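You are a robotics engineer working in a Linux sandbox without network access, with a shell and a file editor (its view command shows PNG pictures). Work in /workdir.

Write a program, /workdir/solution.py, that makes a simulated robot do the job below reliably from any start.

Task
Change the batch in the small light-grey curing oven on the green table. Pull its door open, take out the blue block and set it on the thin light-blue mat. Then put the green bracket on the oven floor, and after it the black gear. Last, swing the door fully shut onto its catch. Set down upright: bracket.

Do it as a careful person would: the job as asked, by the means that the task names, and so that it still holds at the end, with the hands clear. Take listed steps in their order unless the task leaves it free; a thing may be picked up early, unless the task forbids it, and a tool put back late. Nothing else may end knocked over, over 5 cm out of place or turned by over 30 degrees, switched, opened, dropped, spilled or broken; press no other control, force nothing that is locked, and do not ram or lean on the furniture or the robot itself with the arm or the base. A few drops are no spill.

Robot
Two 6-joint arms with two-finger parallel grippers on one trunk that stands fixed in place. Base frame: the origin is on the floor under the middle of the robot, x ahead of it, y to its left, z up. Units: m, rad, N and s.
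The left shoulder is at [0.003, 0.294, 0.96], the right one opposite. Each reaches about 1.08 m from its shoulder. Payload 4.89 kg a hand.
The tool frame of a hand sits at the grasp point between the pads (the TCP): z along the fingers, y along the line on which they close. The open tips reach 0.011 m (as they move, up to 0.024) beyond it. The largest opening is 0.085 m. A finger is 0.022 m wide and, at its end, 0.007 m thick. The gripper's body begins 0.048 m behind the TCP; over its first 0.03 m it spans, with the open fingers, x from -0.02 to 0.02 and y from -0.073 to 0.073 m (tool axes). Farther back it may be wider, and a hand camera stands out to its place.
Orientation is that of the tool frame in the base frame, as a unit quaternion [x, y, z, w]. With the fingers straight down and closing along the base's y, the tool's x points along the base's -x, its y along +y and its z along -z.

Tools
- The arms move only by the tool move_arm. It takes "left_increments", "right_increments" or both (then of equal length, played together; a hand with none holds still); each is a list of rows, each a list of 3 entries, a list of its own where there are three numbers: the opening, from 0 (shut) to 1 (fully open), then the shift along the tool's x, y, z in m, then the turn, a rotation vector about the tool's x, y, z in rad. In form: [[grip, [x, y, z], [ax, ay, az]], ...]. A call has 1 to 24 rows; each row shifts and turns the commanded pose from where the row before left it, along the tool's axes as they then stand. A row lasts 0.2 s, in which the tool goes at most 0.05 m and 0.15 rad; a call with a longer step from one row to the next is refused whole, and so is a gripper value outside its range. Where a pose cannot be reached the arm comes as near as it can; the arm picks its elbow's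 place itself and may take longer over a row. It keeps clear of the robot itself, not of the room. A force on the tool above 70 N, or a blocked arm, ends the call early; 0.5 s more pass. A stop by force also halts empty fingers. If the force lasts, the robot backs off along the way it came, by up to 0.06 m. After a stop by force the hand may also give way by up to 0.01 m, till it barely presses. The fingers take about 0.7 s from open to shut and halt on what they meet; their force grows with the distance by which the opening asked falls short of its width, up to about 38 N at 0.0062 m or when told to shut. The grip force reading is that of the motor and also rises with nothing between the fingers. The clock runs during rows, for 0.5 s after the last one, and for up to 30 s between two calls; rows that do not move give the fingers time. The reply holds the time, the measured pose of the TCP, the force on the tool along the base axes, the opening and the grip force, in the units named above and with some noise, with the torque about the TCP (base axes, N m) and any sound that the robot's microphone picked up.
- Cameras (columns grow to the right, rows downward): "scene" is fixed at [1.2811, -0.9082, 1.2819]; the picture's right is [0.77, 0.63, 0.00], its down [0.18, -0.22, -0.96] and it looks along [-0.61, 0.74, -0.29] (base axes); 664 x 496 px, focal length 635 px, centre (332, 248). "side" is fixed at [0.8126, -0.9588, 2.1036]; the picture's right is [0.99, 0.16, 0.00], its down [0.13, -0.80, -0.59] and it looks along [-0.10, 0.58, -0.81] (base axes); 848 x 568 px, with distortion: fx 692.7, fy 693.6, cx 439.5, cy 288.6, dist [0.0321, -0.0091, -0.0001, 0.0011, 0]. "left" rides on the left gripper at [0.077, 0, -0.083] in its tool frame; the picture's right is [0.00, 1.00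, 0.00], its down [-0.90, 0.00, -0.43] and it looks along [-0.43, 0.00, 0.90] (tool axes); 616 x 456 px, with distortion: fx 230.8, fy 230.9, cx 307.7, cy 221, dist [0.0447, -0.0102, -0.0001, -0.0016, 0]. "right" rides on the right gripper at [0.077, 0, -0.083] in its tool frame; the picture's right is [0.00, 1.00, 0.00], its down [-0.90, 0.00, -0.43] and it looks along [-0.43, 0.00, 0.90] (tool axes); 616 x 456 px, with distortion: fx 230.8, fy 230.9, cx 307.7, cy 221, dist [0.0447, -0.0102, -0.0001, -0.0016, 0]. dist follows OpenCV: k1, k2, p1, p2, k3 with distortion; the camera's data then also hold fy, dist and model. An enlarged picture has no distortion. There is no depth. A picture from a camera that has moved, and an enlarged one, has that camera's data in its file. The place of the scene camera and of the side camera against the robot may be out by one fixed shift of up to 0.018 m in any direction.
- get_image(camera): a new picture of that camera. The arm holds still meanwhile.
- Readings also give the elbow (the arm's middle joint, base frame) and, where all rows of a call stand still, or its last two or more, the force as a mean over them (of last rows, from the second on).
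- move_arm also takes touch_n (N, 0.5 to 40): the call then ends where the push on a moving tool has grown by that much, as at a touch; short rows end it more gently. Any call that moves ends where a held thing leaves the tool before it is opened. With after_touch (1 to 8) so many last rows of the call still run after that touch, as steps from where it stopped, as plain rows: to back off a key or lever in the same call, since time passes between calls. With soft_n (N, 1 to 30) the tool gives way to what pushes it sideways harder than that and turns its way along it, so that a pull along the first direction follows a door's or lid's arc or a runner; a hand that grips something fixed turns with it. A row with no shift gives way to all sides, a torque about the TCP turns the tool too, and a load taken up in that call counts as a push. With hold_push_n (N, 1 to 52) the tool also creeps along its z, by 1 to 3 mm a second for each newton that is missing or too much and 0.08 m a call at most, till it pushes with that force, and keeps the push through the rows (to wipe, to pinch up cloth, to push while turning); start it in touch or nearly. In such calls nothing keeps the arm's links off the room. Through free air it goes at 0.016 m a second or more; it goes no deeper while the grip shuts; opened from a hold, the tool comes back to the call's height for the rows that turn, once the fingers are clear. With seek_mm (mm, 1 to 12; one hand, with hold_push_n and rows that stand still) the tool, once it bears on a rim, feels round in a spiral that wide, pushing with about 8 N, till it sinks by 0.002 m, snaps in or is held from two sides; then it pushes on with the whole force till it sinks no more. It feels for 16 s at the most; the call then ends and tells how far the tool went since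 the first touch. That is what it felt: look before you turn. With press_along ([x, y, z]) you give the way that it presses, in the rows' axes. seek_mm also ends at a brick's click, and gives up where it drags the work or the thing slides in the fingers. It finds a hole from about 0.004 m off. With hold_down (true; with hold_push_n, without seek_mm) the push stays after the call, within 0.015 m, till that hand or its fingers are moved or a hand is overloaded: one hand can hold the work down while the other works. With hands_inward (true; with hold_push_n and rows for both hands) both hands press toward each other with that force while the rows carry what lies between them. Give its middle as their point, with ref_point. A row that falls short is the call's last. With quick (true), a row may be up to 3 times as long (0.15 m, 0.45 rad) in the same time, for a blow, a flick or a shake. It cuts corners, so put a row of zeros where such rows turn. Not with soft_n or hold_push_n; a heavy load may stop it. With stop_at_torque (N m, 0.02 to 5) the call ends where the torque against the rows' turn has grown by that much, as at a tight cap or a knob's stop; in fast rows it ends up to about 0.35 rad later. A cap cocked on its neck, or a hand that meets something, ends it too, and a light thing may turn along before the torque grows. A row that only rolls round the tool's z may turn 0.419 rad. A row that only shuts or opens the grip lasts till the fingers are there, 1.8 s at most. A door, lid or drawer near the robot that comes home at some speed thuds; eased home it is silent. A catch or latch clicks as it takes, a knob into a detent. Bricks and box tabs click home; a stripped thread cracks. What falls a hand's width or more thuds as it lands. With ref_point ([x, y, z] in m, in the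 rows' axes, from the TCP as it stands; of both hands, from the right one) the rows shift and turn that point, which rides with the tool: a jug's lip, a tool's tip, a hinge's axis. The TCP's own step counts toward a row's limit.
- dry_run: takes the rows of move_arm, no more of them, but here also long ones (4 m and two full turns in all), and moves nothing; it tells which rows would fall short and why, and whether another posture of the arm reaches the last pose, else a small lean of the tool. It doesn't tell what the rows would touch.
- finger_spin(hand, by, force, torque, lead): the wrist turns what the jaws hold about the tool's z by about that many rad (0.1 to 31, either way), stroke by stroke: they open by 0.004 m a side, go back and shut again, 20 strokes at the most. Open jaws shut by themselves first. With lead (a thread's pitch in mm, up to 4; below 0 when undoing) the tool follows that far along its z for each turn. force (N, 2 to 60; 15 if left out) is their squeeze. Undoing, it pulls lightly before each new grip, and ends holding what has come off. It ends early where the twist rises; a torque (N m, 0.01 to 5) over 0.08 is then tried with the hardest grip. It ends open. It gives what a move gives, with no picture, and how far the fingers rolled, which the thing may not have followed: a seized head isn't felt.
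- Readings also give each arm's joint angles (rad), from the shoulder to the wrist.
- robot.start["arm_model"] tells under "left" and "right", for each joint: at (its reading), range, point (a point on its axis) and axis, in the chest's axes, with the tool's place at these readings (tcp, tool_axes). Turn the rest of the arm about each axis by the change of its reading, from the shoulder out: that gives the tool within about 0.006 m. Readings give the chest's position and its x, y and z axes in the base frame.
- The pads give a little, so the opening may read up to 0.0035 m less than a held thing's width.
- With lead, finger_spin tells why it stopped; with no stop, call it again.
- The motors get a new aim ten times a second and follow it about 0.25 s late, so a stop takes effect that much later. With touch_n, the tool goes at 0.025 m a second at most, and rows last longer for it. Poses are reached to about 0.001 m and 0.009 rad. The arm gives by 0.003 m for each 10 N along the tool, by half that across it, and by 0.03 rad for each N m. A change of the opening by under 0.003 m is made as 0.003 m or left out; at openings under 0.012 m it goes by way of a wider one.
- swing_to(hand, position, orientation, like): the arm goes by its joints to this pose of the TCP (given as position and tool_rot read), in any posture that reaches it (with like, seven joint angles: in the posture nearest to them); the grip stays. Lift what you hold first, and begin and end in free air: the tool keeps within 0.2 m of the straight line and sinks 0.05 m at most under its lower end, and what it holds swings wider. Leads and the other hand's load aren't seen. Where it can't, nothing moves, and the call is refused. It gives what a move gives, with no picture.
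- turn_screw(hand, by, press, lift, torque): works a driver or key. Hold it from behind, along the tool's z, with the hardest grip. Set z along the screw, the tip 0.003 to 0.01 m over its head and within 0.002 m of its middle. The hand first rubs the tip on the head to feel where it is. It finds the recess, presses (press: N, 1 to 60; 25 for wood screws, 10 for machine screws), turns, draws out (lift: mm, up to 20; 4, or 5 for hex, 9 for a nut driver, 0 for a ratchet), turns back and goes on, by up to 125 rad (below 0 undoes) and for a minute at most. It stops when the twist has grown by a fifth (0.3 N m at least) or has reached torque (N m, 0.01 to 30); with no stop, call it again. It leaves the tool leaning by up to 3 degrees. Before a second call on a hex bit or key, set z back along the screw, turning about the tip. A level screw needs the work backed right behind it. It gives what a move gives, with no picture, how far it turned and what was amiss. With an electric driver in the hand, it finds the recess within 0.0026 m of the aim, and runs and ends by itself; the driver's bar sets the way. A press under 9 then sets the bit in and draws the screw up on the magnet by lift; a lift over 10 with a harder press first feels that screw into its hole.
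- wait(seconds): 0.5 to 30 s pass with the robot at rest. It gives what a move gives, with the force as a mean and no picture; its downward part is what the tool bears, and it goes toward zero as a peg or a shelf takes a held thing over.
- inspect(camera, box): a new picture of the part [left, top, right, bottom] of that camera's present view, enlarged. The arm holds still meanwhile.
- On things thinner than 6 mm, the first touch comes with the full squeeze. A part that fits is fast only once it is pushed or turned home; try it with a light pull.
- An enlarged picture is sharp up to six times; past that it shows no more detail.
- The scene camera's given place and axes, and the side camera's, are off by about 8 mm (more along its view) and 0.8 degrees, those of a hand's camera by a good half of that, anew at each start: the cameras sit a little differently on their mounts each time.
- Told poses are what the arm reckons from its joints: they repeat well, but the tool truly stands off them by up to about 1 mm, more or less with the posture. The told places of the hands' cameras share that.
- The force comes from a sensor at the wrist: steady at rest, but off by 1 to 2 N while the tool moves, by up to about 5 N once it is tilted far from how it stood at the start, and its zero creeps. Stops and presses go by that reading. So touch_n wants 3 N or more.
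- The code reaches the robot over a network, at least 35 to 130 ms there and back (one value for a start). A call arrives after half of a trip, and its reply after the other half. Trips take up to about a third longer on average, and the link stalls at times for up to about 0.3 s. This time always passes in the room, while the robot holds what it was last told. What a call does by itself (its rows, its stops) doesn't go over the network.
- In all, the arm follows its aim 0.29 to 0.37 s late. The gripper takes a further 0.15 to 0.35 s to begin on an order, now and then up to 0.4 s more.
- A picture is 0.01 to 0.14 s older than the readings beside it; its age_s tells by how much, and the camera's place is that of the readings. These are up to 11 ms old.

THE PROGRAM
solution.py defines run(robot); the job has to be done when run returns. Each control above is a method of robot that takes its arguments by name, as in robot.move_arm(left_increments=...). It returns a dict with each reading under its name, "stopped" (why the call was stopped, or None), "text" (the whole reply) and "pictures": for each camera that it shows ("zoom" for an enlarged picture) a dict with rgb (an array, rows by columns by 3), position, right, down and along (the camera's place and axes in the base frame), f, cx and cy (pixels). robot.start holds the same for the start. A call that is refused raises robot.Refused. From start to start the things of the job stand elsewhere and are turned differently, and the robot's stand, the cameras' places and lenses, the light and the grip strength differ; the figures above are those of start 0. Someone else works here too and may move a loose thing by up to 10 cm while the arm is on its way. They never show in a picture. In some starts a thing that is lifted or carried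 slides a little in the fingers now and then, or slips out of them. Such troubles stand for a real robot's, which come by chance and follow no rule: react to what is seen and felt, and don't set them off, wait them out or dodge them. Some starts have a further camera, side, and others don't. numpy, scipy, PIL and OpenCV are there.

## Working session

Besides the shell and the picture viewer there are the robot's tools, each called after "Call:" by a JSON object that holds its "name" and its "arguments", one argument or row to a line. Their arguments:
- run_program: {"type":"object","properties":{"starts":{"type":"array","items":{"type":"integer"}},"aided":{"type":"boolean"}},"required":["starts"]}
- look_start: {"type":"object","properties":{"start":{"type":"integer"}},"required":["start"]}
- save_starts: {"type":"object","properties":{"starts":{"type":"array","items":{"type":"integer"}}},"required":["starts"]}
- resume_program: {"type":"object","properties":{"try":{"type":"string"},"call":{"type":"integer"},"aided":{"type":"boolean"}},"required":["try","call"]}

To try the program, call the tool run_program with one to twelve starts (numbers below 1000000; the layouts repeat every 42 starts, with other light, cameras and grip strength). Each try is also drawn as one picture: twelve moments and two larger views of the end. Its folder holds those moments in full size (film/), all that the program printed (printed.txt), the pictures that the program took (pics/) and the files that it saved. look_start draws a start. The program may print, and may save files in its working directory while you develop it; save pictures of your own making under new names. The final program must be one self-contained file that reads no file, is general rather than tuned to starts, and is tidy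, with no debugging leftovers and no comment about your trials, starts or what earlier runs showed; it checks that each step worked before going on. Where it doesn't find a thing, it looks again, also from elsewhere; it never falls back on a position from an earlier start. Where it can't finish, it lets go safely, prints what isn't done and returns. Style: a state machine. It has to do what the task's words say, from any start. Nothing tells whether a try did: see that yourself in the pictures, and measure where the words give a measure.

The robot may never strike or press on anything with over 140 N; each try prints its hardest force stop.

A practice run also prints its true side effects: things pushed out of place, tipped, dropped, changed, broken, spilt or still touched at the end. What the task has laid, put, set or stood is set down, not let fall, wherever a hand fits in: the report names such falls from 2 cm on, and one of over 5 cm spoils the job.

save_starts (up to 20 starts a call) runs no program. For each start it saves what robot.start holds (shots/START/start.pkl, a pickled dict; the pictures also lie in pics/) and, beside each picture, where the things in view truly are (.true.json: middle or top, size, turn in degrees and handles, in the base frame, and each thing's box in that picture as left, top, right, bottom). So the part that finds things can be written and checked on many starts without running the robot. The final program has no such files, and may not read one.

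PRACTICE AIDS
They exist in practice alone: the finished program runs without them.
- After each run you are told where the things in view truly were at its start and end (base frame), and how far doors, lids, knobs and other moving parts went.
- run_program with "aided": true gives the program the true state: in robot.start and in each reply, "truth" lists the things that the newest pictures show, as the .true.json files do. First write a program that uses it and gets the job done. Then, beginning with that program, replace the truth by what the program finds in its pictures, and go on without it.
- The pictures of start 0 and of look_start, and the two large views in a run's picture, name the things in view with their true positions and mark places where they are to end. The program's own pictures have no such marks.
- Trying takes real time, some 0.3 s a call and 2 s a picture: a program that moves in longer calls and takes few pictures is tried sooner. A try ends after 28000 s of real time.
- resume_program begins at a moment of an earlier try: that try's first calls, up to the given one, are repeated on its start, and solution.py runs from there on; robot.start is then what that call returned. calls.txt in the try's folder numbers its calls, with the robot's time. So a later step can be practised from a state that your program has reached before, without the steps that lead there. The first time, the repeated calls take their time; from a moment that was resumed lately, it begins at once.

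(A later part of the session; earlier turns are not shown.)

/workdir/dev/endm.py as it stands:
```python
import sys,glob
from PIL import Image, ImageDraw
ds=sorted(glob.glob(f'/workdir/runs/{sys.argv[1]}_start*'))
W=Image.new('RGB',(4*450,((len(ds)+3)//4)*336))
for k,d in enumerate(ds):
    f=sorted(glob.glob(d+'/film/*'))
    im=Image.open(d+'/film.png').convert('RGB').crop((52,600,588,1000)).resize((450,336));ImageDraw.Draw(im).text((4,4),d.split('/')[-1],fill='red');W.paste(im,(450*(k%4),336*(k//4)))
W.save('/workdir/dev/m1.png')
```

View /workdir/dev/m1.png

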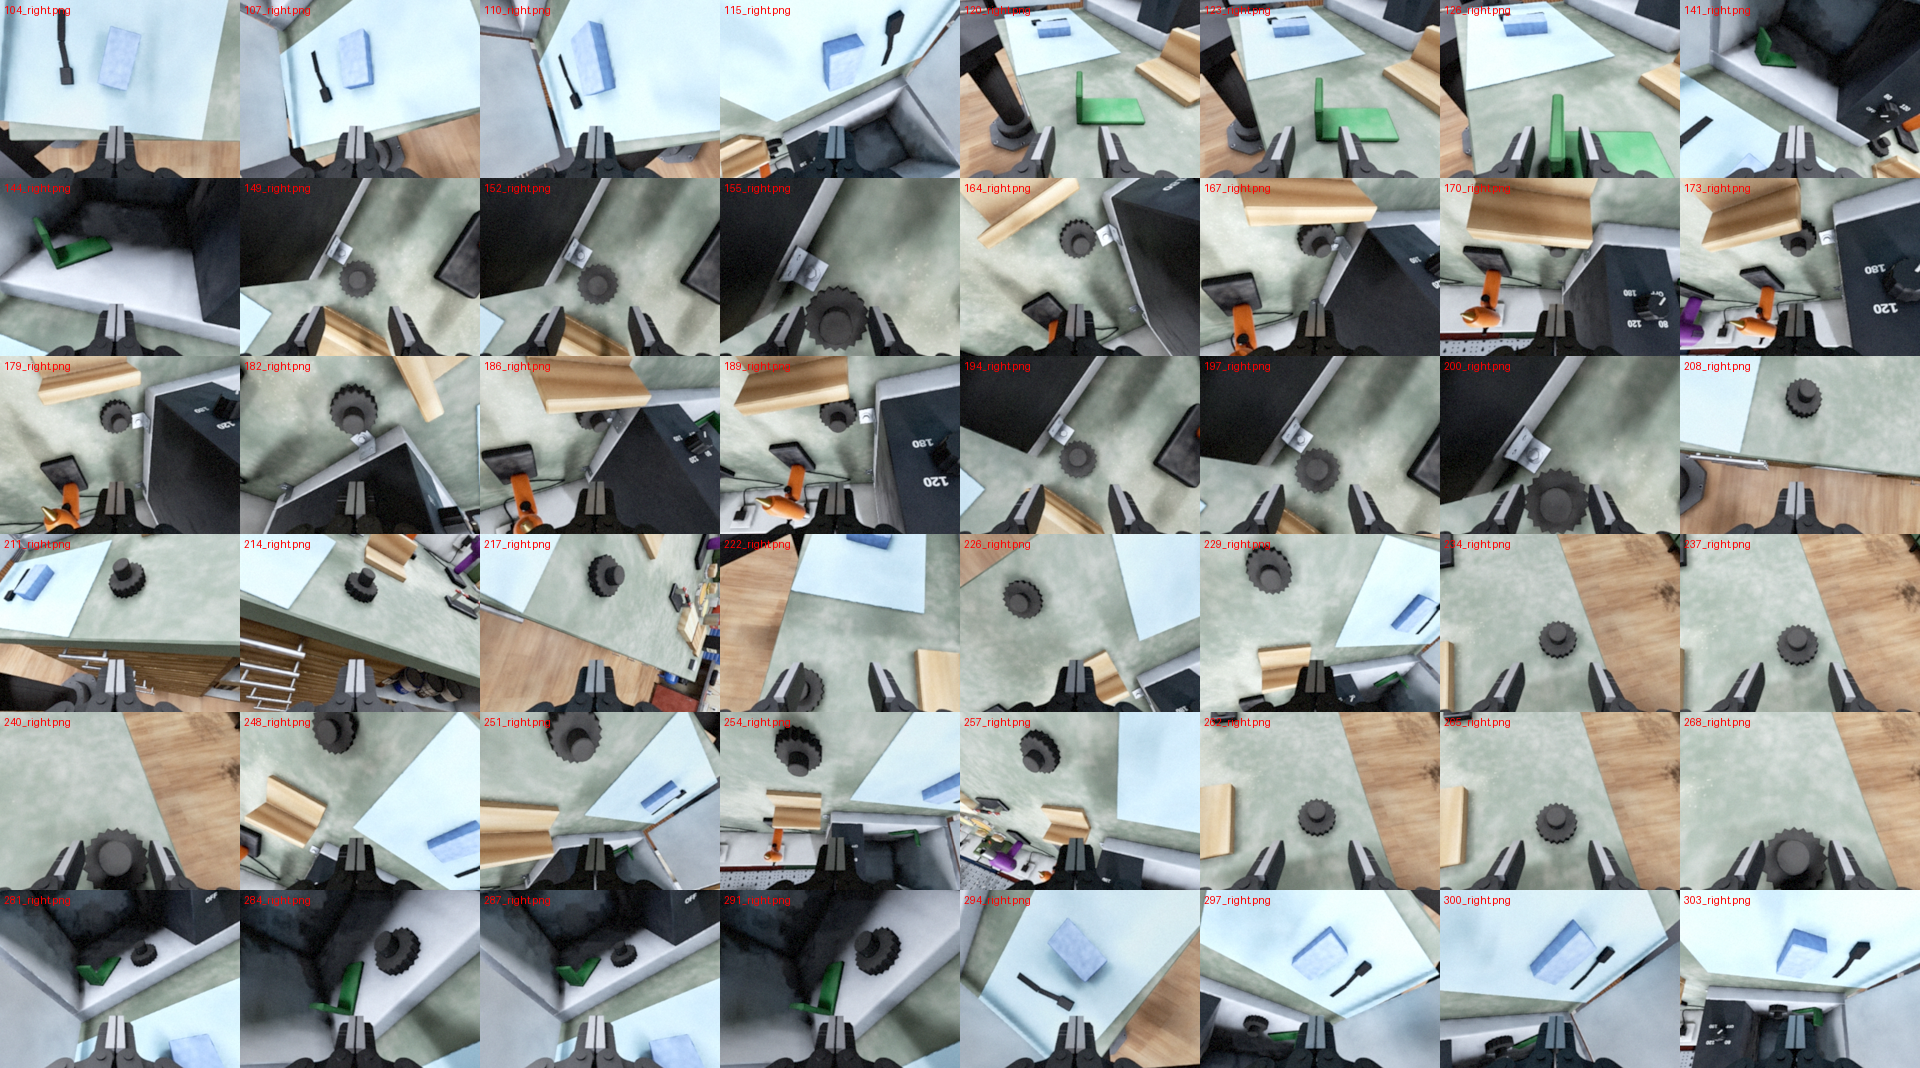

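Call:
{"name": "run_program", "arguments": {
  "starts": [331,332,333,334,335,336,337,338,339,340,341,342]
}}

```text
start 331: the program ran to its end; ended at 457 s after 265 calls; force stops 0; side effects: none; picture: runs/068_start331/film.png
truly, at the start (base frame, m): curing oven door middle [0.786, -0.037, 1.049], turned to 0.0 degrees (shut 0.0, open 105.0); powder-coated block middle [0.919, 0.157, 0.952], turned -7.0 degrees; repair mat middle [0.678, -0.213, 0.901], turned 53.0 degrees; freshly painted bracket middle [0.831, -0.484, 0.93], turned -77.0 degrees; greasy gear middle [0.968, -0.483, 0.92], turned -125.0 degrees; strap buckle middle [0.632, -0.16, 0.909], turned 61.0 degrees
truly, at the end (base frame, m): curing oven door middle [0.786, -0.037, 1.049], turned to 0.0 degrees (shut 0.0, open 105.0); powder-coated block middle [0.697, -0.234, 0.915], turned 15.0 degrees; repair mat middle [0.678, -0.213, 0.901], turned 53.0 degrees; freshly painted bracket middle [0.831, 0.066, 0.97], turned 0.0 degrees; floor of the curing oven top [0.898, 0.063, 0.94], turned -45.0 degrees; greasy gear middle [0.885, -0.019, 0.96], turned -125.0 degrees
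truly, parts that move: curing oven door turns from 0 (shut) to 105 (open) degrees: 0 at the start, 0 to 102.3 on the way, 0 at the end; curing oven dial turns from 0 (shut) to 270 (open) degrees: -0 at the start, -0 to -0 on the way, -0 at the end; glue gun switch turns from 0 (shut) to 50 (open) degrees: -0 at the start, -0 to -0 on the way, -0 at the end; assembly table left top drawer slides from 0 (shut) to 383 (open) mm: 0 at the start, 0 to 0 on the way, 0 at the end; glue stick slides from 0 (shut) to 45 (open) mm: 0 at the start, 0 to 0 on the way, 0 at the end; assembly table left second drawer slides from 0 (shut) to 383 (open) mm: 0 at the start, 0 to 0 on the way, 0 at the end; glue gun trigger slides from 0 (shut) to 3 (open) mm: -0 at the start, -0 to -0 on the way, -0 at the end; assembly table left third drawer slides from 0 (shut) to 383 (open) mm: 0 at the start, 0 to 0 on the way, 0 at the end
Done: the block is on the mat, the bracket and the gear are in the oven, and its door is shut.

start 332: the program ran to its end; ended at 500 s after 300 calls; force stops 0; side effects: none; picture: runs/068_start332/film.png
truly, at the start (base frame, m): curing oven door middle [0.929, 0.318, 1.049], turned to 0.0 degrees (shut 0.0, open 105.0); powder-coated block middle [1.091, 0.394, 0.952], turned -44.0 degrees; repair mat middle [0.755, 0.245, 0.901], turned -162.0 degrees; freshly painted bracket middle [0.645, -0.195, 0.93], turned 115.0 degrees; greasy gear middle [0.776, -0.212, 0.92], turned -81.0 degrees; strap buckle middle [0.762, 0.175, 0.909], turned -154.0 degrees
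truly, at the end (base frame, m): curing oven door middle [0.929, 0.318, 1.049], turned to 0.0 degrees (shut 0.0, open 105.0); powder-coated block middle [0.756, 0.271, 0.915], turned 16.0 degrees; repair mat middle [0.755, 0.245, 0.901], turned -162.0 degrees; freshly painted bracket middle [1.055, 0.361, 0.97], turned 119.0 degrees; floor of the curing oven top [1.08, 0.31, 0.94], turned -90.0 degrees; greasy gear middle [1.014, 0.287, 0.96], turned -72.0 degrees
truly, parts that move: curing oven door turns from 0 (shut) to 105 (open) degrees: 0 at the start, 0 to 101.7 on the way, 0 at the end; curing oven dial turns from 0 (shut) to 270 (open) degrees: -0 at the start, -0 to -0 on the way, -0 at the end; glue gun switch turns from 0 (shut) to 50 (open) degrees: -0 at the start, -0 to -0 on the way, -0 at the end; glue gun trigger slides from 0 (shut) to 3 (open) mm: -0 at the start, -0 to -0 on the way, -0 at the end; assembly table left top drawer slides from 0 (shut) to 383 (open) mm: 0 at the start, 0 to 0 on the way, 0 at the end; glue stick slides from 0 (shut) to 45 (open) mm: 0 at the start, 0 to 0 on the way, 0 at the end; assembly table left second drawer slides from 0 (shut) to 383 (open) mm: 0 at the start, 0 to 0 on the way, 0 at the end; assembly table left third drawer slides from 0 (shut) to 383 (open) mm: 0 at the start, 0 to 0 on the way, 0 at the end
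Trouble: stopped in row 5 (left hand): the held thing left the tool; the commanded pose is now the measured one
Done: the block is on the mat, the bracket and the gear are in the oven, and its door is shut.

start 333: the program ran to its end; ended at 470 s after 270 calls; force stops 0; side effects: none; picture: runs/068_start333/film.png
truly, at the start (base frame, m): curing oven door middle [0.503, 0.882, 1.049], turned to 0.0 degrees (shut 0.0, open 105.0); powder-coated block middle [0.629, 1.019, 0.952], turned -21.0 degrees; repair mat middle [0.378, 0.735, 0.901], turned -140.0 degrees; freshly painted bracket middle [0.638, 0.417, 0.93], turned -139.0 degrees; floor of the curing oven top [0.615, 0.983, 0.94], turned -45.0 degrees; greasy gear middle [0.574, 0.488, 0.92], turned -166.0 degrees; strap buckle middle [0.41, 0.673, 0.909], turned -132.0 degrees
truly, at the end (base frame, m): curing oven door middle [0.503, 0.882, 1.049], turned to 0.0 degrees (shut 0.0, open 105.0); powder-coated block middle [0.363, 0.742, 0.915], turned -104.0 degrees; repair mat middle [0.378, 0.735, 0.901], turned -140.0 degrees; freshly painted bracket middle [0.545, 0.988, 0.97], turned 0.0 degrees; floor of the curing oven top [0.615, 0.983, 0.94], turned -45.0 degrees; greasy gear middle [0.589, 0.888, 0.96], turned -71.0 degrees
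truly, parts that move: curing oven door turns from 0 (shut) to 105 (open) degrees: 0 at the start, 0 to 101.8 on the way, 0 at the end; curing oven dial turns from 0 (shut) to 270 (open) degrees: -0 at the start, -0 to -0 on the way, -0 at the end; glue gun switch turns from 0 (shut) to 50 (open) degrees: -0 at the start, -0 to -0 on the way, -0 at the end; glue gun trigger slides from 0 (shut) to 3 (open) mm: -0 at the start, -0 to -0 on the way, -0 at the end; glue stick slides from 0 (shut) to 45 (open) mm: 0 at the start, 0 to 0 on the way, 0 at the end; heat gun switch turns from 0 (shut) to 50 (open) degrees: -0 at the start, -0 to -0 on the way, -0 at the end; assembly table left top drawer slides from 0 (shut) to 383 (open) mm: 0 at the start, 0 to 0 on the way, 0 at the end; assembly table left second drawer slides from 0 (shut) to 383 (open) mm: 0 at the start, 0 to 0 on the way, 0 at the end
Done: the block is on the mat, the bracket and the gear are in the oven, and its door is shut.

start 334: the program ran to its end; ended at 431 s after 245 calls; force stops 0; side effects: none; picture: runs/068_start334/film.png
truly, at the start (base frame, m): curing oven door middle [0.786, 0.104, 1.049], turned to 0.0 degrees (shut 0.0, open 105.0); powder-coated block middle [0.904, 0.107, 0.952], turned -136.0 degrees; repair mat middle [0.64, -0.019, 0.901], turned 135.0 degrees; freshly painted bracket middle [0.766, -0.293, 0.93], turned -35.0 degrees; greasy gear middle [0.933, -0.39, 0.92], turned -54.0 degrees; strap buckle middle [0.582, -0.056, 0.909], turned 143.0 degrees
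truly, at the end (base frame, m): curing oven door middle [0.786, 0.104, 1.049], turned to 0.0 degrees (shut 0.0, open 105.0); powder-coated block middle [0.652, -0.002, 0.915], turned -150.0 degrees; repair mat middle [0.64, -0.019, 0.901], turned 135.0 degrees; freshly painted bracket middle [0.828, 0.21, 0.97], turned 1.0 degrees; greasy gear middle [0.871, 0.143, 0.96], turned -71.0 degrees
truly, parts that move: curing oven door turns from 0 (shut) to 105 (open) degrees: 0 at the start, 0 to 102.2 on the way, 0 at the end; curing oven dial turns from 0 (shut) to 270 (open) degrees: -0 at the start, -0 to -0 on the way, -0 at the end; glue gun switch turns from 0 (shut) to 50 (open) degrees: -0 at the start, -0 to -0 on the way, -0 at the end; glue gun trigger slides from 0 (shut) to 3 (open) mm: -0 at the start, -0 to -0 on the way, -0 at the end; assembly table left top drawer slides from 0 (shut) to 383 (open) mm: 0 at the start, 0 to 0 on the way, 0 at the end; assembly table left second drawer slides from 0 (shut) to 383 (open) mm: 0 at the start, 0 to 0 on the way, 0 at the end; assembly table left third drawer slides from 0 (shut) to 383 (open) mm: 0 at the start, 0 to 0 on the way, 0 at the end
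Done: the block is on the mat, the bracket and the gear are in the oven, and its door is shut.

start 335: the program ran to its end; ended at 337 s after 193 calls; force stops 0; side effects: none; picture: runs/068_start335/film.png
truly, at the start (base frame, m): curing oven door middle [0.715, 0.104, 1.049], turned to 0.0 degrees (shut 0.0, open 105.0); repair mat middle [0.585, -0.034, 0.901], turned 135.0 degrees; freshly painted bracket middle [0.835, -0.349, 0.93], turned -169.0 degrees; greasy gear middle [0.756, -0.193, 0.92], turned 2.0 degrees; strap buckle middle [0.526, -0.071, 0.909], turned 143.0 degrees
truly, at the end (base frame, m): curing oven door middle [0.715, 0.104, 1.049], turned to 0.0 degrees (shut 0.0, open 105.0); powder-coated block middle [0.599, -0.019, 0.915], turned 76.0 degrees; repair mat middle [0.585, -0.034, 0.901], turned 135.0 degrees; freshly painted bracket middle [0.829, 0.136, 0.97], turned 106.0 degrees; greasy gear middle [0.744, 0.192, 0.96], turned -27.0 degrees
truly, parts that move: curing oven door turns from 0 (shut) to 105 (open) degrees: 0 at the start, 0 to 100.8 on the way, 0 at the end; curing oven dial turns from 0 (shut) to 270 (open) degrees: -0 at the start, -0 to -0 on the way, -0 at the end; glue gun switch turns from 0 (shut) to 50 (open) degrees: -0 at the start, -0 to -0 on the way, -0 at the end; glue stick slides from 0 (shut) to 45 (open) mm: 0 at the start, 0 to 0 on the way, 0 at the end; assembly table left top drawer slides from 0 (shut) to 383 (open) mm: 0 at the start, 0 to 0 on the way, 0 at the end; assembly table left second drawer slides from 0 (shut) to 383 (open) mm: 0 at the start, 0 to 0 on the way, 0 at the end; glue gun trigger slides from 0 (shut) to 3 (open) mm: -0 at the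 start, -0 to -0 on the way, -0 at the end; assembly table left third drawer slides from 0 (shut) to 383 (open) mm: 0 at the start, 0 to 0 on the way, 0 at the end
Done: the block is on the mat, the bracket and the gear are in the oven, and its door is shut.

start 336: the program ran to its end; ended at 466 s after 255 calls; force stops 0; side effects: none; picture: runs/068_start336/film.png
truly, at the start (base frame, m): curing oven door middle [0.68, 0.069, 1.049], turned to 0.0 degrees (shut 0.0, open 105.0); powder-coated block middle [0.711, 0.194, 0.952], turned 117.0 degrees; repair mat middle [0.53, -0.1, 0.901], turned -128.0 degrees; freshly painted bracket middle [0.991, -0.514, 0.93], turned -135.0 degrees; floor of the curing oven top [0.792, 0.17, 0.94], turned -45.0 degrees; greasy gear middle [0.77, -0.236, 0.92], turned -39.0 degrees; strap buckle middle [0.574, -0.155, 0.909], turned -120.0 degrees; curing oven dial middle [0.82, -0.071, 1.03], turned to -0.0 degrees (shut 0.0, open 270.0)
truly, at the end (base frame, m): curing oven door middle [0.68, 0.069, 1.049], turned to 0.0 degrees (shut 0.0, open 105.0); powder-coated block middle [0.513, -0.114, 0.915], turned 45.0 degrees; repair mat middle [0.53, -0.1, 0.901], turned -128.0 degrees; freshly painted bracket middle [0.738, 0.188, 0.97], turned 149.0 degrees; floor of the curing oven top [0.792, 0.17, 0.94], turned -45.0 degrees; greasy gear middle [0.766, 0.074, 0.96], turned 37.0 degrees
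truly, parts that move: curing oven door turns from 0 (shut) to 105 (open) degrees: 0 at the start, 0 to 102.8 on the way, 0 at the end; curing oven dial turns from 0 (shut) to 270 (open) degrees: -0 at the start, -0 to -0 on the way, -0 at the end; glue gun switch turns from 0 (shut) to 50 (open) degrees: -0 at the start, -0 to -0 on the way, -0 at the end; glue gun trigger slides from 0 (shut) to 3 (open) mm: -0 at the start, -0 to -0 on the way, -0 at the end; glue stick slides from 0 (shut) to 45 (open) mm: 0 at the start, 0 to 0 on the way, 0 at the end; assembly table left top drawer slides from 0 (shut) to 383 (open) mm: 0 at the start, 0 to 0 on the way, 0 at the end; assembly table left second drawer slides from 0 (shut) to 383 (open) mm: 0 at the start, 0 to 0 on the way, 0 at the end; assembly table left third drawer slides from 0 (shut) to 383 (open) mm: 0 at the start, 0 to 0 on the way, 0 at the end
Done: the block is on the mat, the bracket and the gear are in the oven, and its door is shut.

start 337: the program ran to its end; ended at 332 s after 192 calls; force stops 0; side effects: none; picture: runs/068_start337/film.png
truly, at the start (base frame, m): curing oven door middle [0.786, 0.104, 1.049], turned to 0.0 degrees (shut 0.0, open 105.0); repair mat middle [0.646, -0.021, 0.901], turned 48.0 degrees; freshly painted bracket middle [0.795, -0.231, 0.93], turned 57.0 degrees; greasy gear middle [0.847, -0.34, 0.92], turned 148.0 degrees; strap buckle middle [0.605, 0.036, 0.909], turned 56.0 degrees
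truly, at the end (base frame, m): curing oven door middle [0.786, 0.104, 1.049], turned to 0.0 degrees (shut 0.0, open 105.0); powder-coated block middle [0.647, -0.029, 0.915], turned 90.0 degrees; repair mat middle [0.646, -0.021, 0.901], turned 48.0 degrees; freshly painted bracket middle [0.9, 0.136, 0.97], turned 90.0 degrees; floor of the curing oven top [0.898, 0.205, 0.94], turned -45.0 degrees; greasy gear middle [0.815, 0.191, 0.96], turned 163.0 degrees
truly, parts that move: curing oven door turns from 0 (shut) to 105 (open) degrees: 0 at the start, 0 to 102 on the way, 0 at the end; curing oven dial turns from 0 (shut) to 270 (open) degrees: -0 at the start, -0 to -0 on the way, -0 at the end; glue gun switch turns from 0 (shut) to 50 (open) degrees: -0 at the start, -0 to -0 on the way, -0 at the end; glue gun trigger slides from 0 (shut) to 3 (open) mm: -0 at the start, -0 to -0 on the way, -0 at the end; assembly table left top drawer slides from 0 (shut) to 383 (open) mm: 0 at the start, 0 to 0 on the way, 0 at the end; glue stick slides from 0 (shut) to 45 (open) mm: 0 at the start, 0 to 0 on the way, 0 at the end; assembly table left second drawer slides from 0 (shut) to 383 (open) mm: 0 at the start, 0 to 0 on the way, 0 at the end; assembly table left third drawer slides from 0 (shut) to 383 (open) mm: 0 at the start, 0 to 0 on the way, 0 at the end
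Done: the block is on the mat, the bracket and the gear are in the oven, and its door is shut.

start 338: the program ran to its end; ended at 449 s after 241 calls; force stops 0; side effects: none; picture: runs/068_start338/film.png
truly, at the start (base frame, m): curing oven door middle [0.609, -0.002, 1.049], turned to 0.0 degrees (shut 0.0, open 105.0); repair mat middle [0.448, -0.109, 0.901], turned 135.0 degrees; freshly painted bracket middle [0.678, -0.369, 0.93], turned 17.0 degrees; greasy gear middle [0.849, -0.183, 0.922], turned 45.0 degrees; strap buckle middle [0.389, -0.147, 0.909], turned 143.0 degrees; curing oven dial middle [0.75, -0.142, 1.03], turned to -0.0 degrees (shut 0.0, open 270.0); wooden box corner middle [0.812, -0.289, 0.935], turned -45.0 degrees
truly, at the end (base frame, m): curing oven door middle [0.609, -0.002, 1.049], turned to 0.0 degrees (shut 0.0, open 105.0); powder-coated block middle [0.452, -0.105, 0.915], turned -120.0 degrees; repair mat middle [0.448, -0.109, 0.901], turned 135.0 degrees; freshly painted bracket middle [0.651, 0.104, 0.97], turned 1.0 degrees; greasy gear middle [0.692, 0.034, 0.96], turned 39.0 degrees
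truly, parts that move: curing oven door turns from 0 (shut) to 105 (open) degrees: 0 at the start, 0 to 101.7 on the way, 0 at the end; curing oven dial turns from 0 (shut) to 270 (open) degrees: -0 at the start, -0 to -0 on the way, -0 at the end; glue gun switch turns from 0 (shut) to 50 (open) degrees: -0 at the start, -0 to -0 on the way, -0 at the end; glue gun trigger slides from 0 (shut) to 3 (open) mm: -0 at the start, -0 to -0 on the way, -0 at the end; glue stick slides from 0 (shut) to 45 (open) mm: 0 at the start, 0 to 0 on the way, 0 at the end; assembly table left top drawer slides from 0 (shut) to 383 (open) mm: 0 at the start, 0 to 0 on the way, 0 at the end; assembly table left second drawer slides from 0 (shut) to 383 (open) mm: 0 at the start, 0 to 0 on the way, 0 at the end; assembly table left third drawer slides from 0 (shut) to 383 (open) mm: 0 at the start, 0 to 0 on the way, 0 at the end
Done: the block is on the mat, the bracket and the gear are in the oven, and its door is shut.

start 339: the program ran to its end; ended at 429 s after 244 calls; force stops 0; side effects: none; picture: runs/068_start339/film.png
truly, at the start (base frame, m): curing oven door middle [0.929, 0.318, 1.049], turned to 0.0 degrees (shut 0.0, open 105.0); powder-coated block middle [1.031, 0.293, 0.952], turned 166.0 degrees; repair mat middle [0.743, 0.267, 0.901], turned -171.0 degrees; freshly painted bracket middle [0.713, -0.097, 0.93], turned -172.0 degrees; greasy gear middle [0.664, 0.007, 0.92], turned 35.0 degrees
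truly, at the end (base frame, m): curing oven door middle [0.929, 0.318, 1.049], turned to 0.0 degrees (shut 0.0, open 105.0); powder-coated block middle [0.748, 0.291, 0.915], turned -150.0 degrees; repair mat middle [0.743, 0.267, 0.901], turned -171.0 degrees; freshly painted bracket middle [1.032, 0.358, 0.97], turned -45.0 degrees; greasy gear middle [0.994, 0.284, 0.96], turned 35.0 degrees
truly, parts that move: curing oven door turns from 0 (shut) to 105 (open) degrees: 0 at the start, 0 to 102.1 on the way, 0 at the end; curing oven dial turns from 0 (shut) to 270 (open) degrees: -0 at the start, -0 to -0 on the way, -0 at the end; assembly table left top drawer slides from 0 (shut) to 383 (open) mm: 0 at the start, 0 to 0 on the way, 0 at the end; glue gun trigger slides from 0 (shut) to 3 (open) mm: -0 at the start, -0 to -0 on the way, -0 at the end; assembly table left second drawer slides from 0 (shut) to 383 (open) mm: 0 at the start, 0 to 0 on the way, 0 at the end; glue gun switch turns from 0 (shut) to 50 (open) degrees: -0 at the start, -0 to -0 on the way, -0 at the end; assembly table left third drawer slides from 0 (shut) to 383 (open) mm: 0 at the start, 0 to 0 on the way, 0 at the end
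Done: the block is on the mat, the bracket and the gear are in the oven, and its door is shut.

start 340: the program ran to its end; ended at 370 s after 216 calls; force stops 0; side effects: none; picture: runs/068_start340/film.png
truly, at the start (base frame, m): curing oven door middle [0.644, 0.034, 1.049], turned to 0.0 degrees (shut 0.0, open 105.0); repair mat middle [0.589, -0.158, 0.901], turned -117.0 degrees; freshly painted bracket middle [0.73, -0.463, 0.93], turned 143.0 degrees; greasy gear middle [0.838, -0.449, 0.92], turned -104.0 degrees; strap buckle middle [0.644, -0.203, 0.909], turned -109.0 degrees; curing oven dial middle [0.785, -0.106, 1.03], turned to -0.0 degrees (shut 0.0, open 270.0)
truly, at the end (base frame, m): curing oven door middle [0.644, 0.034, 1.049], turned to 0.0 degrees (shut 0.0, open 105.0); powder-coated block middle [0.576, -0.143, 0.915], turned -120.0 degrees; repair mat middle [0.589, -0.158, 0.901], turned -117.0 degrees; freshly painted bracket middle [0.772, 0.08, 0.97], turned 105.0 degrees; floor of the curing oven top [0.757, 0.134, 0.94], turned -45.0 degrees; greasy gear middle [0.692, 0.108, 0.96], turned -104.0 degrees
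truly, parts that move: curing oven door turns from 0 (shut) to 105 (open) degrees: 0 at the start, 0 to 102 on the way, 0 at the end; curing oven dial turns from 0 (shut) to 270 (open) degrees: -0 at the start, -0 to -0 on the way, -0 at the end; glue gun switch turns from 0 (shut) to 50 (open) degrees: -0 at the start, -0 to -0 on the way, -0 at the end; glue gun trigger slides from 0 (shut) to 3 (open) mm: -0 at the start, -0 to -0 on the way, -0 at the end; glue stick slides from 0 (shut) to 45 (open) mm: 0 at the start, 0 to 0 on the way, 0 at the end; assembly table left top drawer slides from 0 (shut) to 383 (open) mm: 0 at the start, 0 to 0 on the way, 0 at the end; assembly table left second drawer slides from 0 (shut) to 383 (open) mm: 0 at the start, 0 to 0 on the way, 0 at the end; assembly table left third drawer slides from 0 (shut) to 383 (open) mm: 0 at the start, 0 to 0 on the way, 0 at the end
Done: the block is on the mat, the bracket and the gear are in the oven, and its door is shut.

start 341: the program ran to its end; ended at 470 s after 287 calls; force stops 0; side effects: none; picture: runs/068_start341/film.png
truly, at the start (base frame, m): curing oven door middle [0.786, 0.104, 1.049], turned to 0.0 degrees (shut 0.0, open 105.0); powder-coated block middle [0.899, 0.089, 0.952], turned -178.0 degrees; repair mat middle [0.721, -0.099, 0.901], turned 135.0 degrees; freshly painted bracket middle [0.827, -0.269, 0.93], turned 89.0 degrees; greasy gear middle [0.914, -0.194, 0.92], turned -43.0 degrees; strap buckle middle [0.662, -0.137, 0.909], turned 143.0 degrees
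truly, at the end (base frame, m): curing oven door middle [0.786, 0.104, 1.049], turned to 0.0 degrees (shut 0.0, open 105.0); powder-coated block middle [0.757, -0.099, 0.915], turned 150.0 degrees; repair mat middle [0.721, -0.099, 0.901], turned 135.0 degrees; freshly painted bracket middle [0.901, 0.138, 0.97], turned 90.0 degrees; floor of the curing oven top [0.898, 0.205, 0.94], turned -45.0 degrees; greasy gear middle [0.816, 0.194, 0.96], turned -53.0 degrees
truly, parts that move: curing oven door turns from 0 (shut) to 105 (open) degrees: 0 at the start, 0 to 102.6 on the way, 0 at the end; curing oven dial turns from 0 (shut) to 270 (open) degrees: -0 at the start, -0 to -0 on the way, -0 at the end; glue gun switch turns from 0 (shut) to 50 (open) degrees: -0 at the start, -0 to -0 on the way, -0 at the end; glue gun trigger slides from 0 (shut) to 3 (open) mm: -0 at the start, -0 to -0 on the way, -0 at the end; assembly table left top drawer slides from 0 (shut) to 383 (open) mm: 0 at the start, 0 to 0 on the way, 0 at the end; glue stick slides from 0 (shut) to 45 (open) mm: 0 at the start, 0 to 0 on the way, 0 at the end; assembly table left second drawer slides from 0 (shut) to 383 (open) mm: 0 at the start, 0 to 0 on the way, 0 at the end; assembly table left third drawer slides from 0 (shut) to 383 (open) mm: 0 at the start, 0 to 0 on the way, 0 at the end
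Trouble: stopped in row 10 (right hand): the held thing left the tool; the commanded pose is now the measured one
Trouble: stopped in row 3 (right hand): the held thing left the tool; the commanded pose is now the measured one
Done: the block is on the mat, the bracket and the gear are in the oven, and its door is shut.

start 342: the program ran to its end; ended at 357 s after 193 calls; force stops 0; side effects: none; picture: runs/068_start342/film.png
truly, at the start (base frame, m): curing oven door middle [0.715, 0.104, 1.049], turned to 0.0 degrees (shut 0.0, open 105.0); powder-coated block middle [0.864, 0.123, 0.952], turned -169.0 degrees; repair mat middle [0.557, -0.017, 0.901], turned 61.0 degrees; freshly painted bracket middle [0.902, -0.342, 0.93], turned 140.0 degrees; greasy gear middle [0.727, -0.201, 0.92], turned 88.0 degrees; strap buckle middle [0.504, 0.029, 0.909], turned 69.0 degrees
truly, at the end (base frame, m): curing oven door middle [0.715, 0.104, 1.049], turned to 0.0 degrees (shut 0.0, open 105.0); powder-coated block middle [0.563, -0.017, 0.915], turned -164.0 degrees; repair mat middle [0.557, -0.017, 0.901], turned 61.0 degrees; freshly painted bracket middle [0.828, 0.137, 0.97], turned 90.0 degrees; floor of the curing oven top [0.827, 0.205, 0.94], turned -45.0 degrees; greasy gear middle [0.744, 0.194, 0.96], turned 14.0 degrees
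truly, parts that move: curing oven door turns from 0 (shut) to 105 (open) degrees: 0 at the start, 0 to 102.3 on the way, 0 at the end; curing oven dial turns from 0 (shut) to 270 (open) degrees: -0 at the start, -0 to -0 on the way, -0 at the end; glue gun switch turns from 0 (shut) to 50 (open) degrees: -0 at the start, -0 to -0 on the way, -0 at the end; glue gun trigger slides from 0 (shut) to 3 (open) mm: -0 at the start, -0 to -0 on the way, -0 at the end; glue stick slides from 0 (shut) to 45 (open) mm: 0 at the start, 0 to 0 on the way, 0 at the end; assembly table left top drawer slides from 0 (shut) to 383 (open) mm: 0 at the start, 0 to 0 on the way, 0 at the end; assembly table left second drawer slides from 0 (shut) to 383 (open) mm: 0 at the start, 0 to 0 on the way, 0 at the end; assembly table left third drawer slides from 0 (shut) to 383 (open) mm: 0 at the start, 0 to 0 on the way, 0 at the end
Done: the block is on the mat, the bracket and the gear are in the oven, and its door is shut.
```

```bash
cd /workdir; md5sum solution.py dev/final_v4.py; ls runs | tail -2; python3 dev/endm.py 067; cp dev/m1.png dev/m2.png; python3 dev/endm.py 068; grep -nE "debug|DBG|open\(|pickle|truth|import " solution.py
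```

```text
d25bf590a4771bbd0dc87a89305c0155  solution.py
d25bf590a4771bbd0dc87a89305c0155  dev/final_v4.py
068_start341
068_start342
8:import collections
9:import itertools
10:import math
12:import cv2
13:import numpy as np
14:from scipy import ndimage, optimize
15:from scipy.spatial.transform import Rotation
1045:def block_in_the_open(room, view):
1177:        evidence = np.where(beside(room, view, OVEN_LO, OVEN_HI), block_in_the_open(room, view), evidence)
```

View /workdir/dev/m2.png

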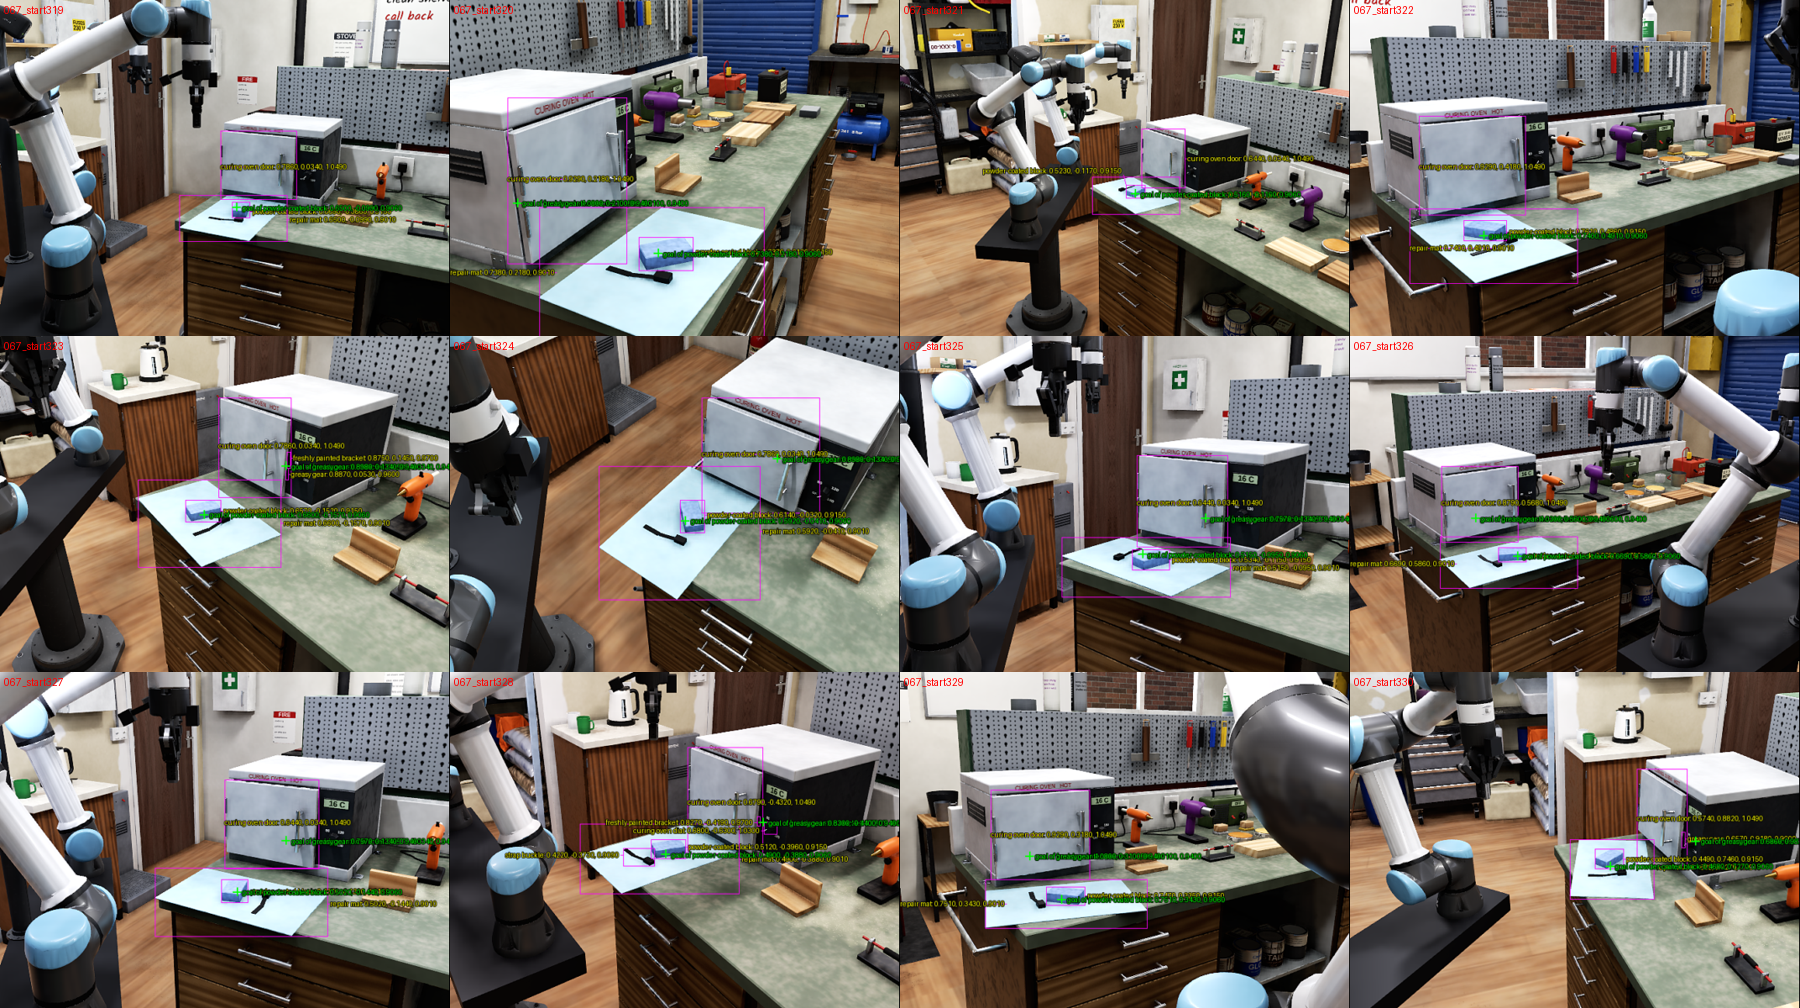

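View /workdir/dev/m1.png

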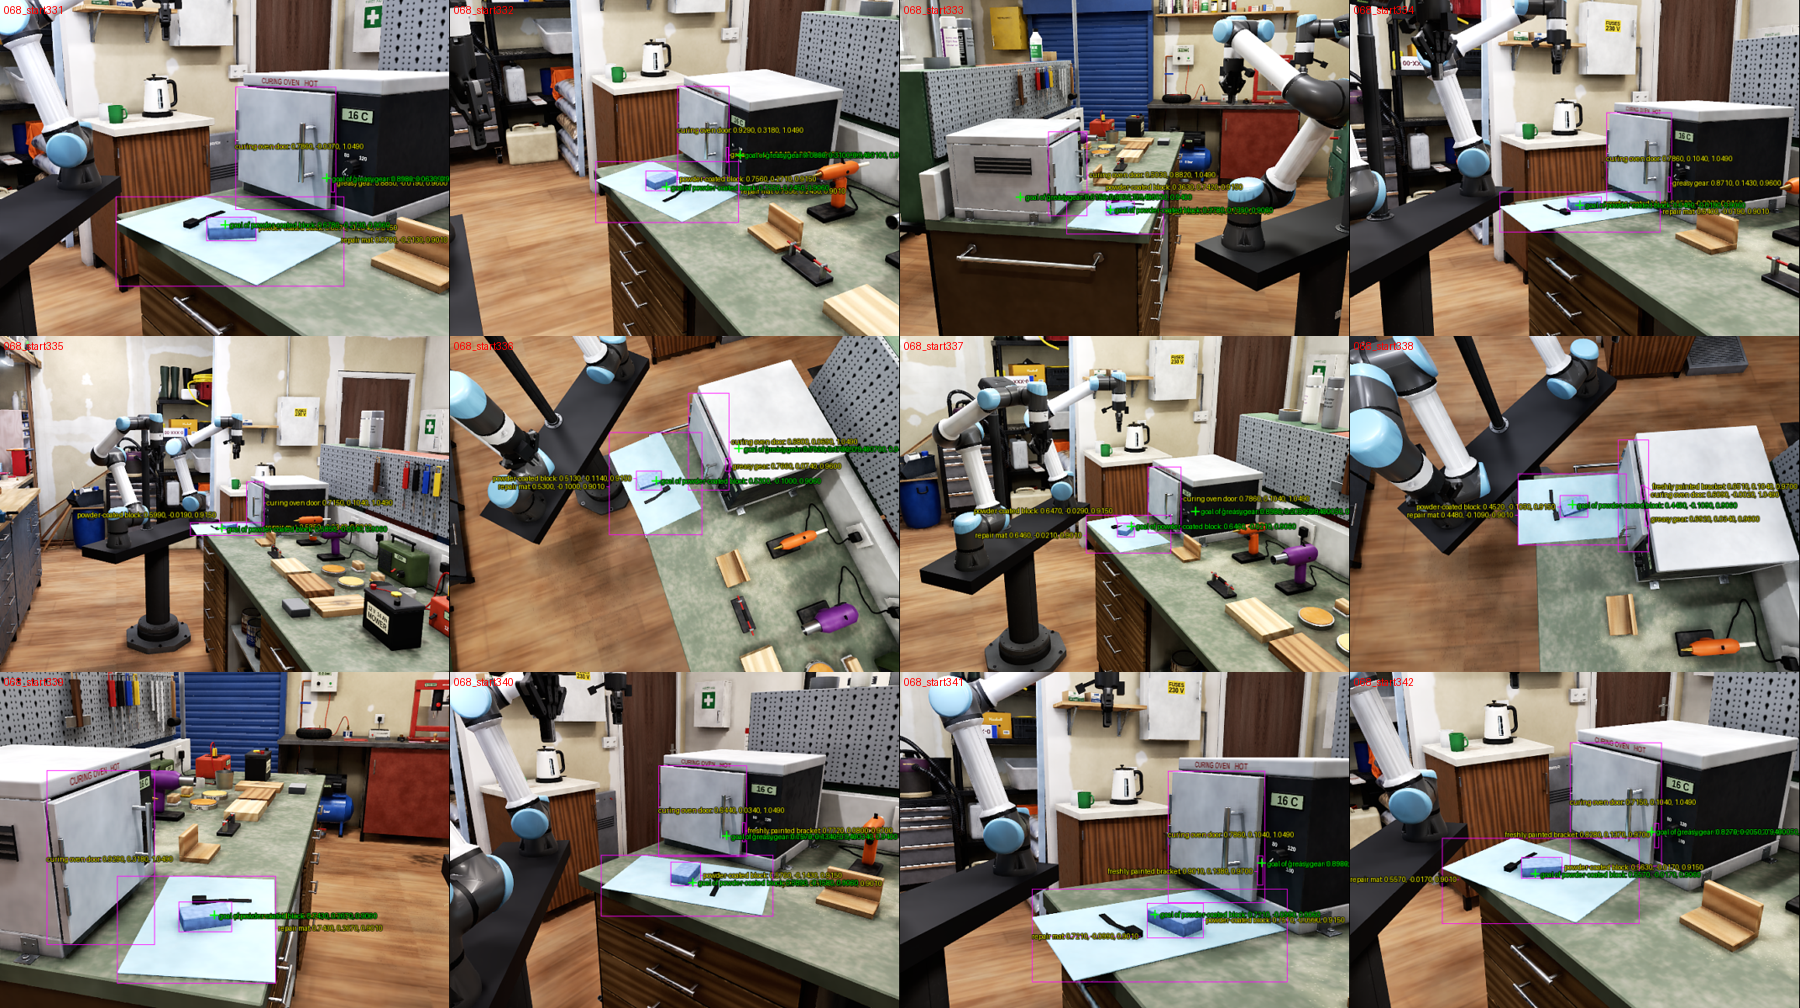

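Call:
{"name": "run_program", "arguments": {
  "starts": [344,345,346,347]
}}

```text
start 344: the program ran to its end; ended at 418 s after 234 calls; force stops 0; side effects: none; picture: runs/069_start344/film.png
truly, at the start (base frame, m): curing oven door middle [0.786, 0.104, 1.049], turned to 0.0 degrees (shut 0.0, open 105.0); repair mat middle [0.595, 0.027, 0.901], turned 135.0 degrees; freshly painted bracket middle [0.86, -0.229, 0.93], turned 7.0 degrees; greasy gear middle [0.655, -0.178, 0.92], turned -53.0 degrees; strap buckle middle [0.536, -0.011, 0.909], turned 143.0 degrees
truly, at the end (base frame, m): curing oven door middle [0.786, 0.104, 1.049], turned to 0.0 degrees (shut 0.0, open 105.0); powder-coated block middle [0.611, 0.041, 0.915], turned -135.0 degrees; repair mat middle [0.595, 0.027, 0.901], turned 135.0 degrees; freshly painted bracket middle [0.83, 0.209, 0.97], turned 0.0 degrees; floor of the curing oven top [0.898, 0.205, 0.94], turned -45.0 degrees; greasy gear middle [0.873, 0.108, 0.96], turned -23.0 degrees
truly, parts that move: curing oven door turns from 0 (shut) to 105 (open) degrees: 0 at the start, 0 to 102.6 on the way, 0 at the end; curing oven dial turns from 0 (shut) to 270 (open) degrees: -0 at the start, -0 to -0 on the way, -0 at the end; glue gun trigger slides from 0 (shut) to 3 (open) mm: -0 at the start, -0 to -0 on the way, -0 at the end; assembly table left top drawer slides from 0 (shut) to 383 (open) mm: 0 at the start, 0 to 0 on the way, 0 at the end; glue stick slides from 0 (shut) to 45 (open) mm: 0 at the start, 0 to 0 on the way, 0 at the end; assembly table left second drawer slides from 0 (shut) to 383 (open) mm: 0 at the start, 0 to 0 on the way, 0 at the end; assembly table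 left third drawer slides from 0 (shut) to 383 (open) mm: 0 at the start, 0 to 0 on the way, 0 at the end; glue gun switch turns from 0 (shut) to 50 (open) degrees: -0 at the start, -0 to -0 on the way, -0 at the end
Done: the block is on the mat, the bracket and the gear are in the oven, and its door is shut.

start 345: the program ran to its end; ended at 433 s after 246 calls; force stops 0; side effects: none; picture: runs/069_start345/film.png
truly, at the start (base frame, m): curing oven door middle [0.644, 0.034, 1.049], turned to 0.0 degrees (shut 0.0, open 105.0); powder-coated block middle [0.841, 0.18, 0.952], turned -114.0 degrees; repair mat middle [0.449, -0.039, 0.901], turned 135.0 degrees; freshly painted bracket middle [0.795, -0.397, 0.93], turned 41.0 degrees; greasy gear middle [0.573, -0.247, 0.92], turned 132.0 degrees; curing oven dial middle [0.785, -0.106, 1.03], turned to -0.0 degrees (shut 0.0, open 270.0); strap buckle middle [0.39, -0.076, 0.909], turned 143.0 degrees; wooden box corner middle [0.813, -0.219, 0.935], turned -45.0 degrees; assembly table left top drawer middle [0.665, -0.155, 0.786], slid to 0.0 (shut 0.0, open 0.383)
truly, at the end (base frame, m): curing oven door middle [0.644, 0.034, 1.049], turned to 0.0 degrees (shut 0.0, open 105.0); powder-coated block middle [0.484, -0.039, 0.915], turned -134.0 degrees; repair mat middle [0.449, -0.039, 0.901], turned 135.0 degrees; freshly painted bracket middle [0.759, 0.065, 0.97], turned 91.0 degrees; floor of the curing oven top [0.757, 0.134, 0.94], turned -45.0 degrees; greasy gear middle [0.675, 0.125, 0.96], turned 132.0 degrees
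truly, parts that move: curing oven door turns from 0 (shut) to 105 (open) degrees: 0 at the start, 0 to 100.9 on the way, 0 at the end; curing oven dial turns from 0 (shut) to 270 (open) degrees: -0 at the start, -0 to -0 on the way, -0 at the end; assembly table left top drawer slides from 0 (shut) to 383 (open) mm: 0 at the start, 0 to 0 on the way, 0 at the end; glue gun switch turns from 0 (shut) to 50 (open) degrees: -0 at the start, -0 to -0 on the way, -0 at the end; glue gun trigger slides from 0 (shut) to 3 (open) mm: -0 at the start, -0 to -0 on the way, -0 at the end; glue stick slides from 0 (shut) to 45 (open) mm: 0 at the start, 0 to 0 on the way, 0 at the end; assembly table left second drawer slides from 0 (shut) to 383 (open) mm: 0 at the start, 0 to 0 on the way, 0 at the end; assembly table left third drawer slides from 0 (shut) to 383 (open) mm: 0 at the start, 0 to 0 on the way, 0 at the end
Trouble: stopped in row 7 (right hand): the held thing left the tool; the commanded pose is now the measured one
Done: the block is on the mat, the bracket and the gear are in the oven, and its door is shut.

start 346: the program ran to its end; ended at 376 s after 209 calls; force stops 0; side effects: none; picture: runs/069_start346/film.png
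truly, at the start (base frame, m): curing oven door middle [0.786, 0.104, 1.049], turned to 0.0 degrees (shut 0.0, open 105.0); powder-coated block middle [0.882, 0.1, 0.952], turned 91.0 degrees; repair mat middle [0.653, -0.028, 0.901], turned 60.0 degrees; freshly painted bracket middle [0.893, -0.384, 0.93], turned 70.0 degrees; greasy gear middle [0.789, -0.289, 0.92], turned -53.0 degrees; strap buckle middle [0.6, 0.02, 0.909], turned 68.0 degrees
truly, at the end (base frame, m): curing oven door middle [0.786, 0.104, 1.049], turned to 0.0 degrees (shut 0.0, open 105.0); powder-coated block middle [0.668, -0.05, 0.915], turned 77.0 degrees; repair mat middle [0.653, -0.028, 0.901], turned 60.0 degrees; freshly painted bracket middle [0.901, 0.135, 0.97], turned 90.0 degrees; greasy gear middle [0.816, 0.196, 0.96], turned -67.0 degrees
truly, parts that move: curing oven door turns from 0 (shut) to 105 (open) degrees: 0 at the start, 0 to 102.1 on the way, 0 at the end; curing oven dial turns from 0 (shut) to 270 (open) degrees: -0 at the start, -0 to -0 on the way, -0 at the end; glue gun switch turns from 0 (shut) to 50 (open) degrees: -0 at the start, -0 to -0 on the way, -0 at the end; glue gun trigger slides from 0 (shut) to 3 (open) mm: -0 at the start, -0 to -0 on the way, -0 at the end; assembly table left top drawer slides from 0 (shut) to 383 (open) mm: 0 at the start, 0 to 0 on the way, 0 at the end; glue stick slides from 0 (shut) to 45 (open) mm: 0 at the start, 0 to 0 on the way, 0 at the end; assembly table left second drawer slides from 0 (shut) to 383 (open) mm: 0 at the start, 0 to 0 on the way, 0 at the end; assembly table left third drawer slides from 0 (shut) to 383 (open) mm: 0 at the start, 0 to 0 on the way, 0 at the end
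Done: the block is on the mat, the bracket and the gear are in the oven, and its door is shut.

start 347: the program ran to its end; ended at 388 s after 229 calls; force stops 0; side effects: none; picture: runs/069_start347/film.png
truly, at the start (base frame, m): curing oven door middle [0.68, -0.002, 1.049], turned to 0.0 degrees (shut 0.0, open 105.0); powder-coated block middle [0.754, 0.037, 0.952], turned -12.0 degrees; repair mat middle [0.559, -0.196, 0.901], turned -134.0 degrees; freshly painted bracket middle [0.963, -0.588, 0.93], turned -30.0 degrees; greasy gear middle [0.842, -0.258, 0.92], turned -88.0 degrees; strap buckle middle [0.598, -0.255, 0.909], turned -126.0 degrees
truly, at the end (base frame, m): curing oven door middle [0.68, -0.002, 1.049], turned to 0.0 degrees (shut 0.0, open 105.0); powder-coated block middle [0.542, -0.211, 0.915], turned 15.0 degrees; repair mat middle [0.559, -0.196, 0.901], turned -134.0 degrees; freshly painted bracket middle [0.722, 0.103, 0.97], turned 1.0 degrees; floor of the curing oven top [0.792, 0.099, 0.94], turned -45.0 degrees; greasy gear middle [0.782, 0.017, 0.96], turned -128.0 degrees
truly, parts that move: curing oven door turns from 0 (shut) to 105 (open) degrees: 0 at the start, 0 to 101.9 on the way, 0 at the end; curing oven dial turns from 0 (shut) to 270 (open) degrees: -0 at the start, -0 to -0 on the way, -0 at the end; glue gun switch turns from 0 (shut) to 50 (open) degrees: -0 at the start, -0 to -0 on the way, -0 at the end; glue gun trigger slides from 0 (shut) to 3 (open) mm: -0 at the start, -0 to -0 on the way, -0 at the end; glue stick slides from 0 (shut) to 45 (open) mm: 0 at the start, 0 to 0 on the way, 0 at the end; assembly table left top drawer slides from 0 (shut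) to 383 (open) mm: 0 at the start, 0 to 0 on the way, 0 at the end; assembly table left second drawer slides from 0 (shut) to 383 (open) mm: 0 at the start, 0 to 0 on the way, 0 at the end; assembly table left third drawer slides from 0 (shut) to 383 (open) mm: 0 at the start, 0 to 0 on the way, 0 at the end
Done: the block is on the mat, the bracket and the gear are in the oven, and its door is shut.
```

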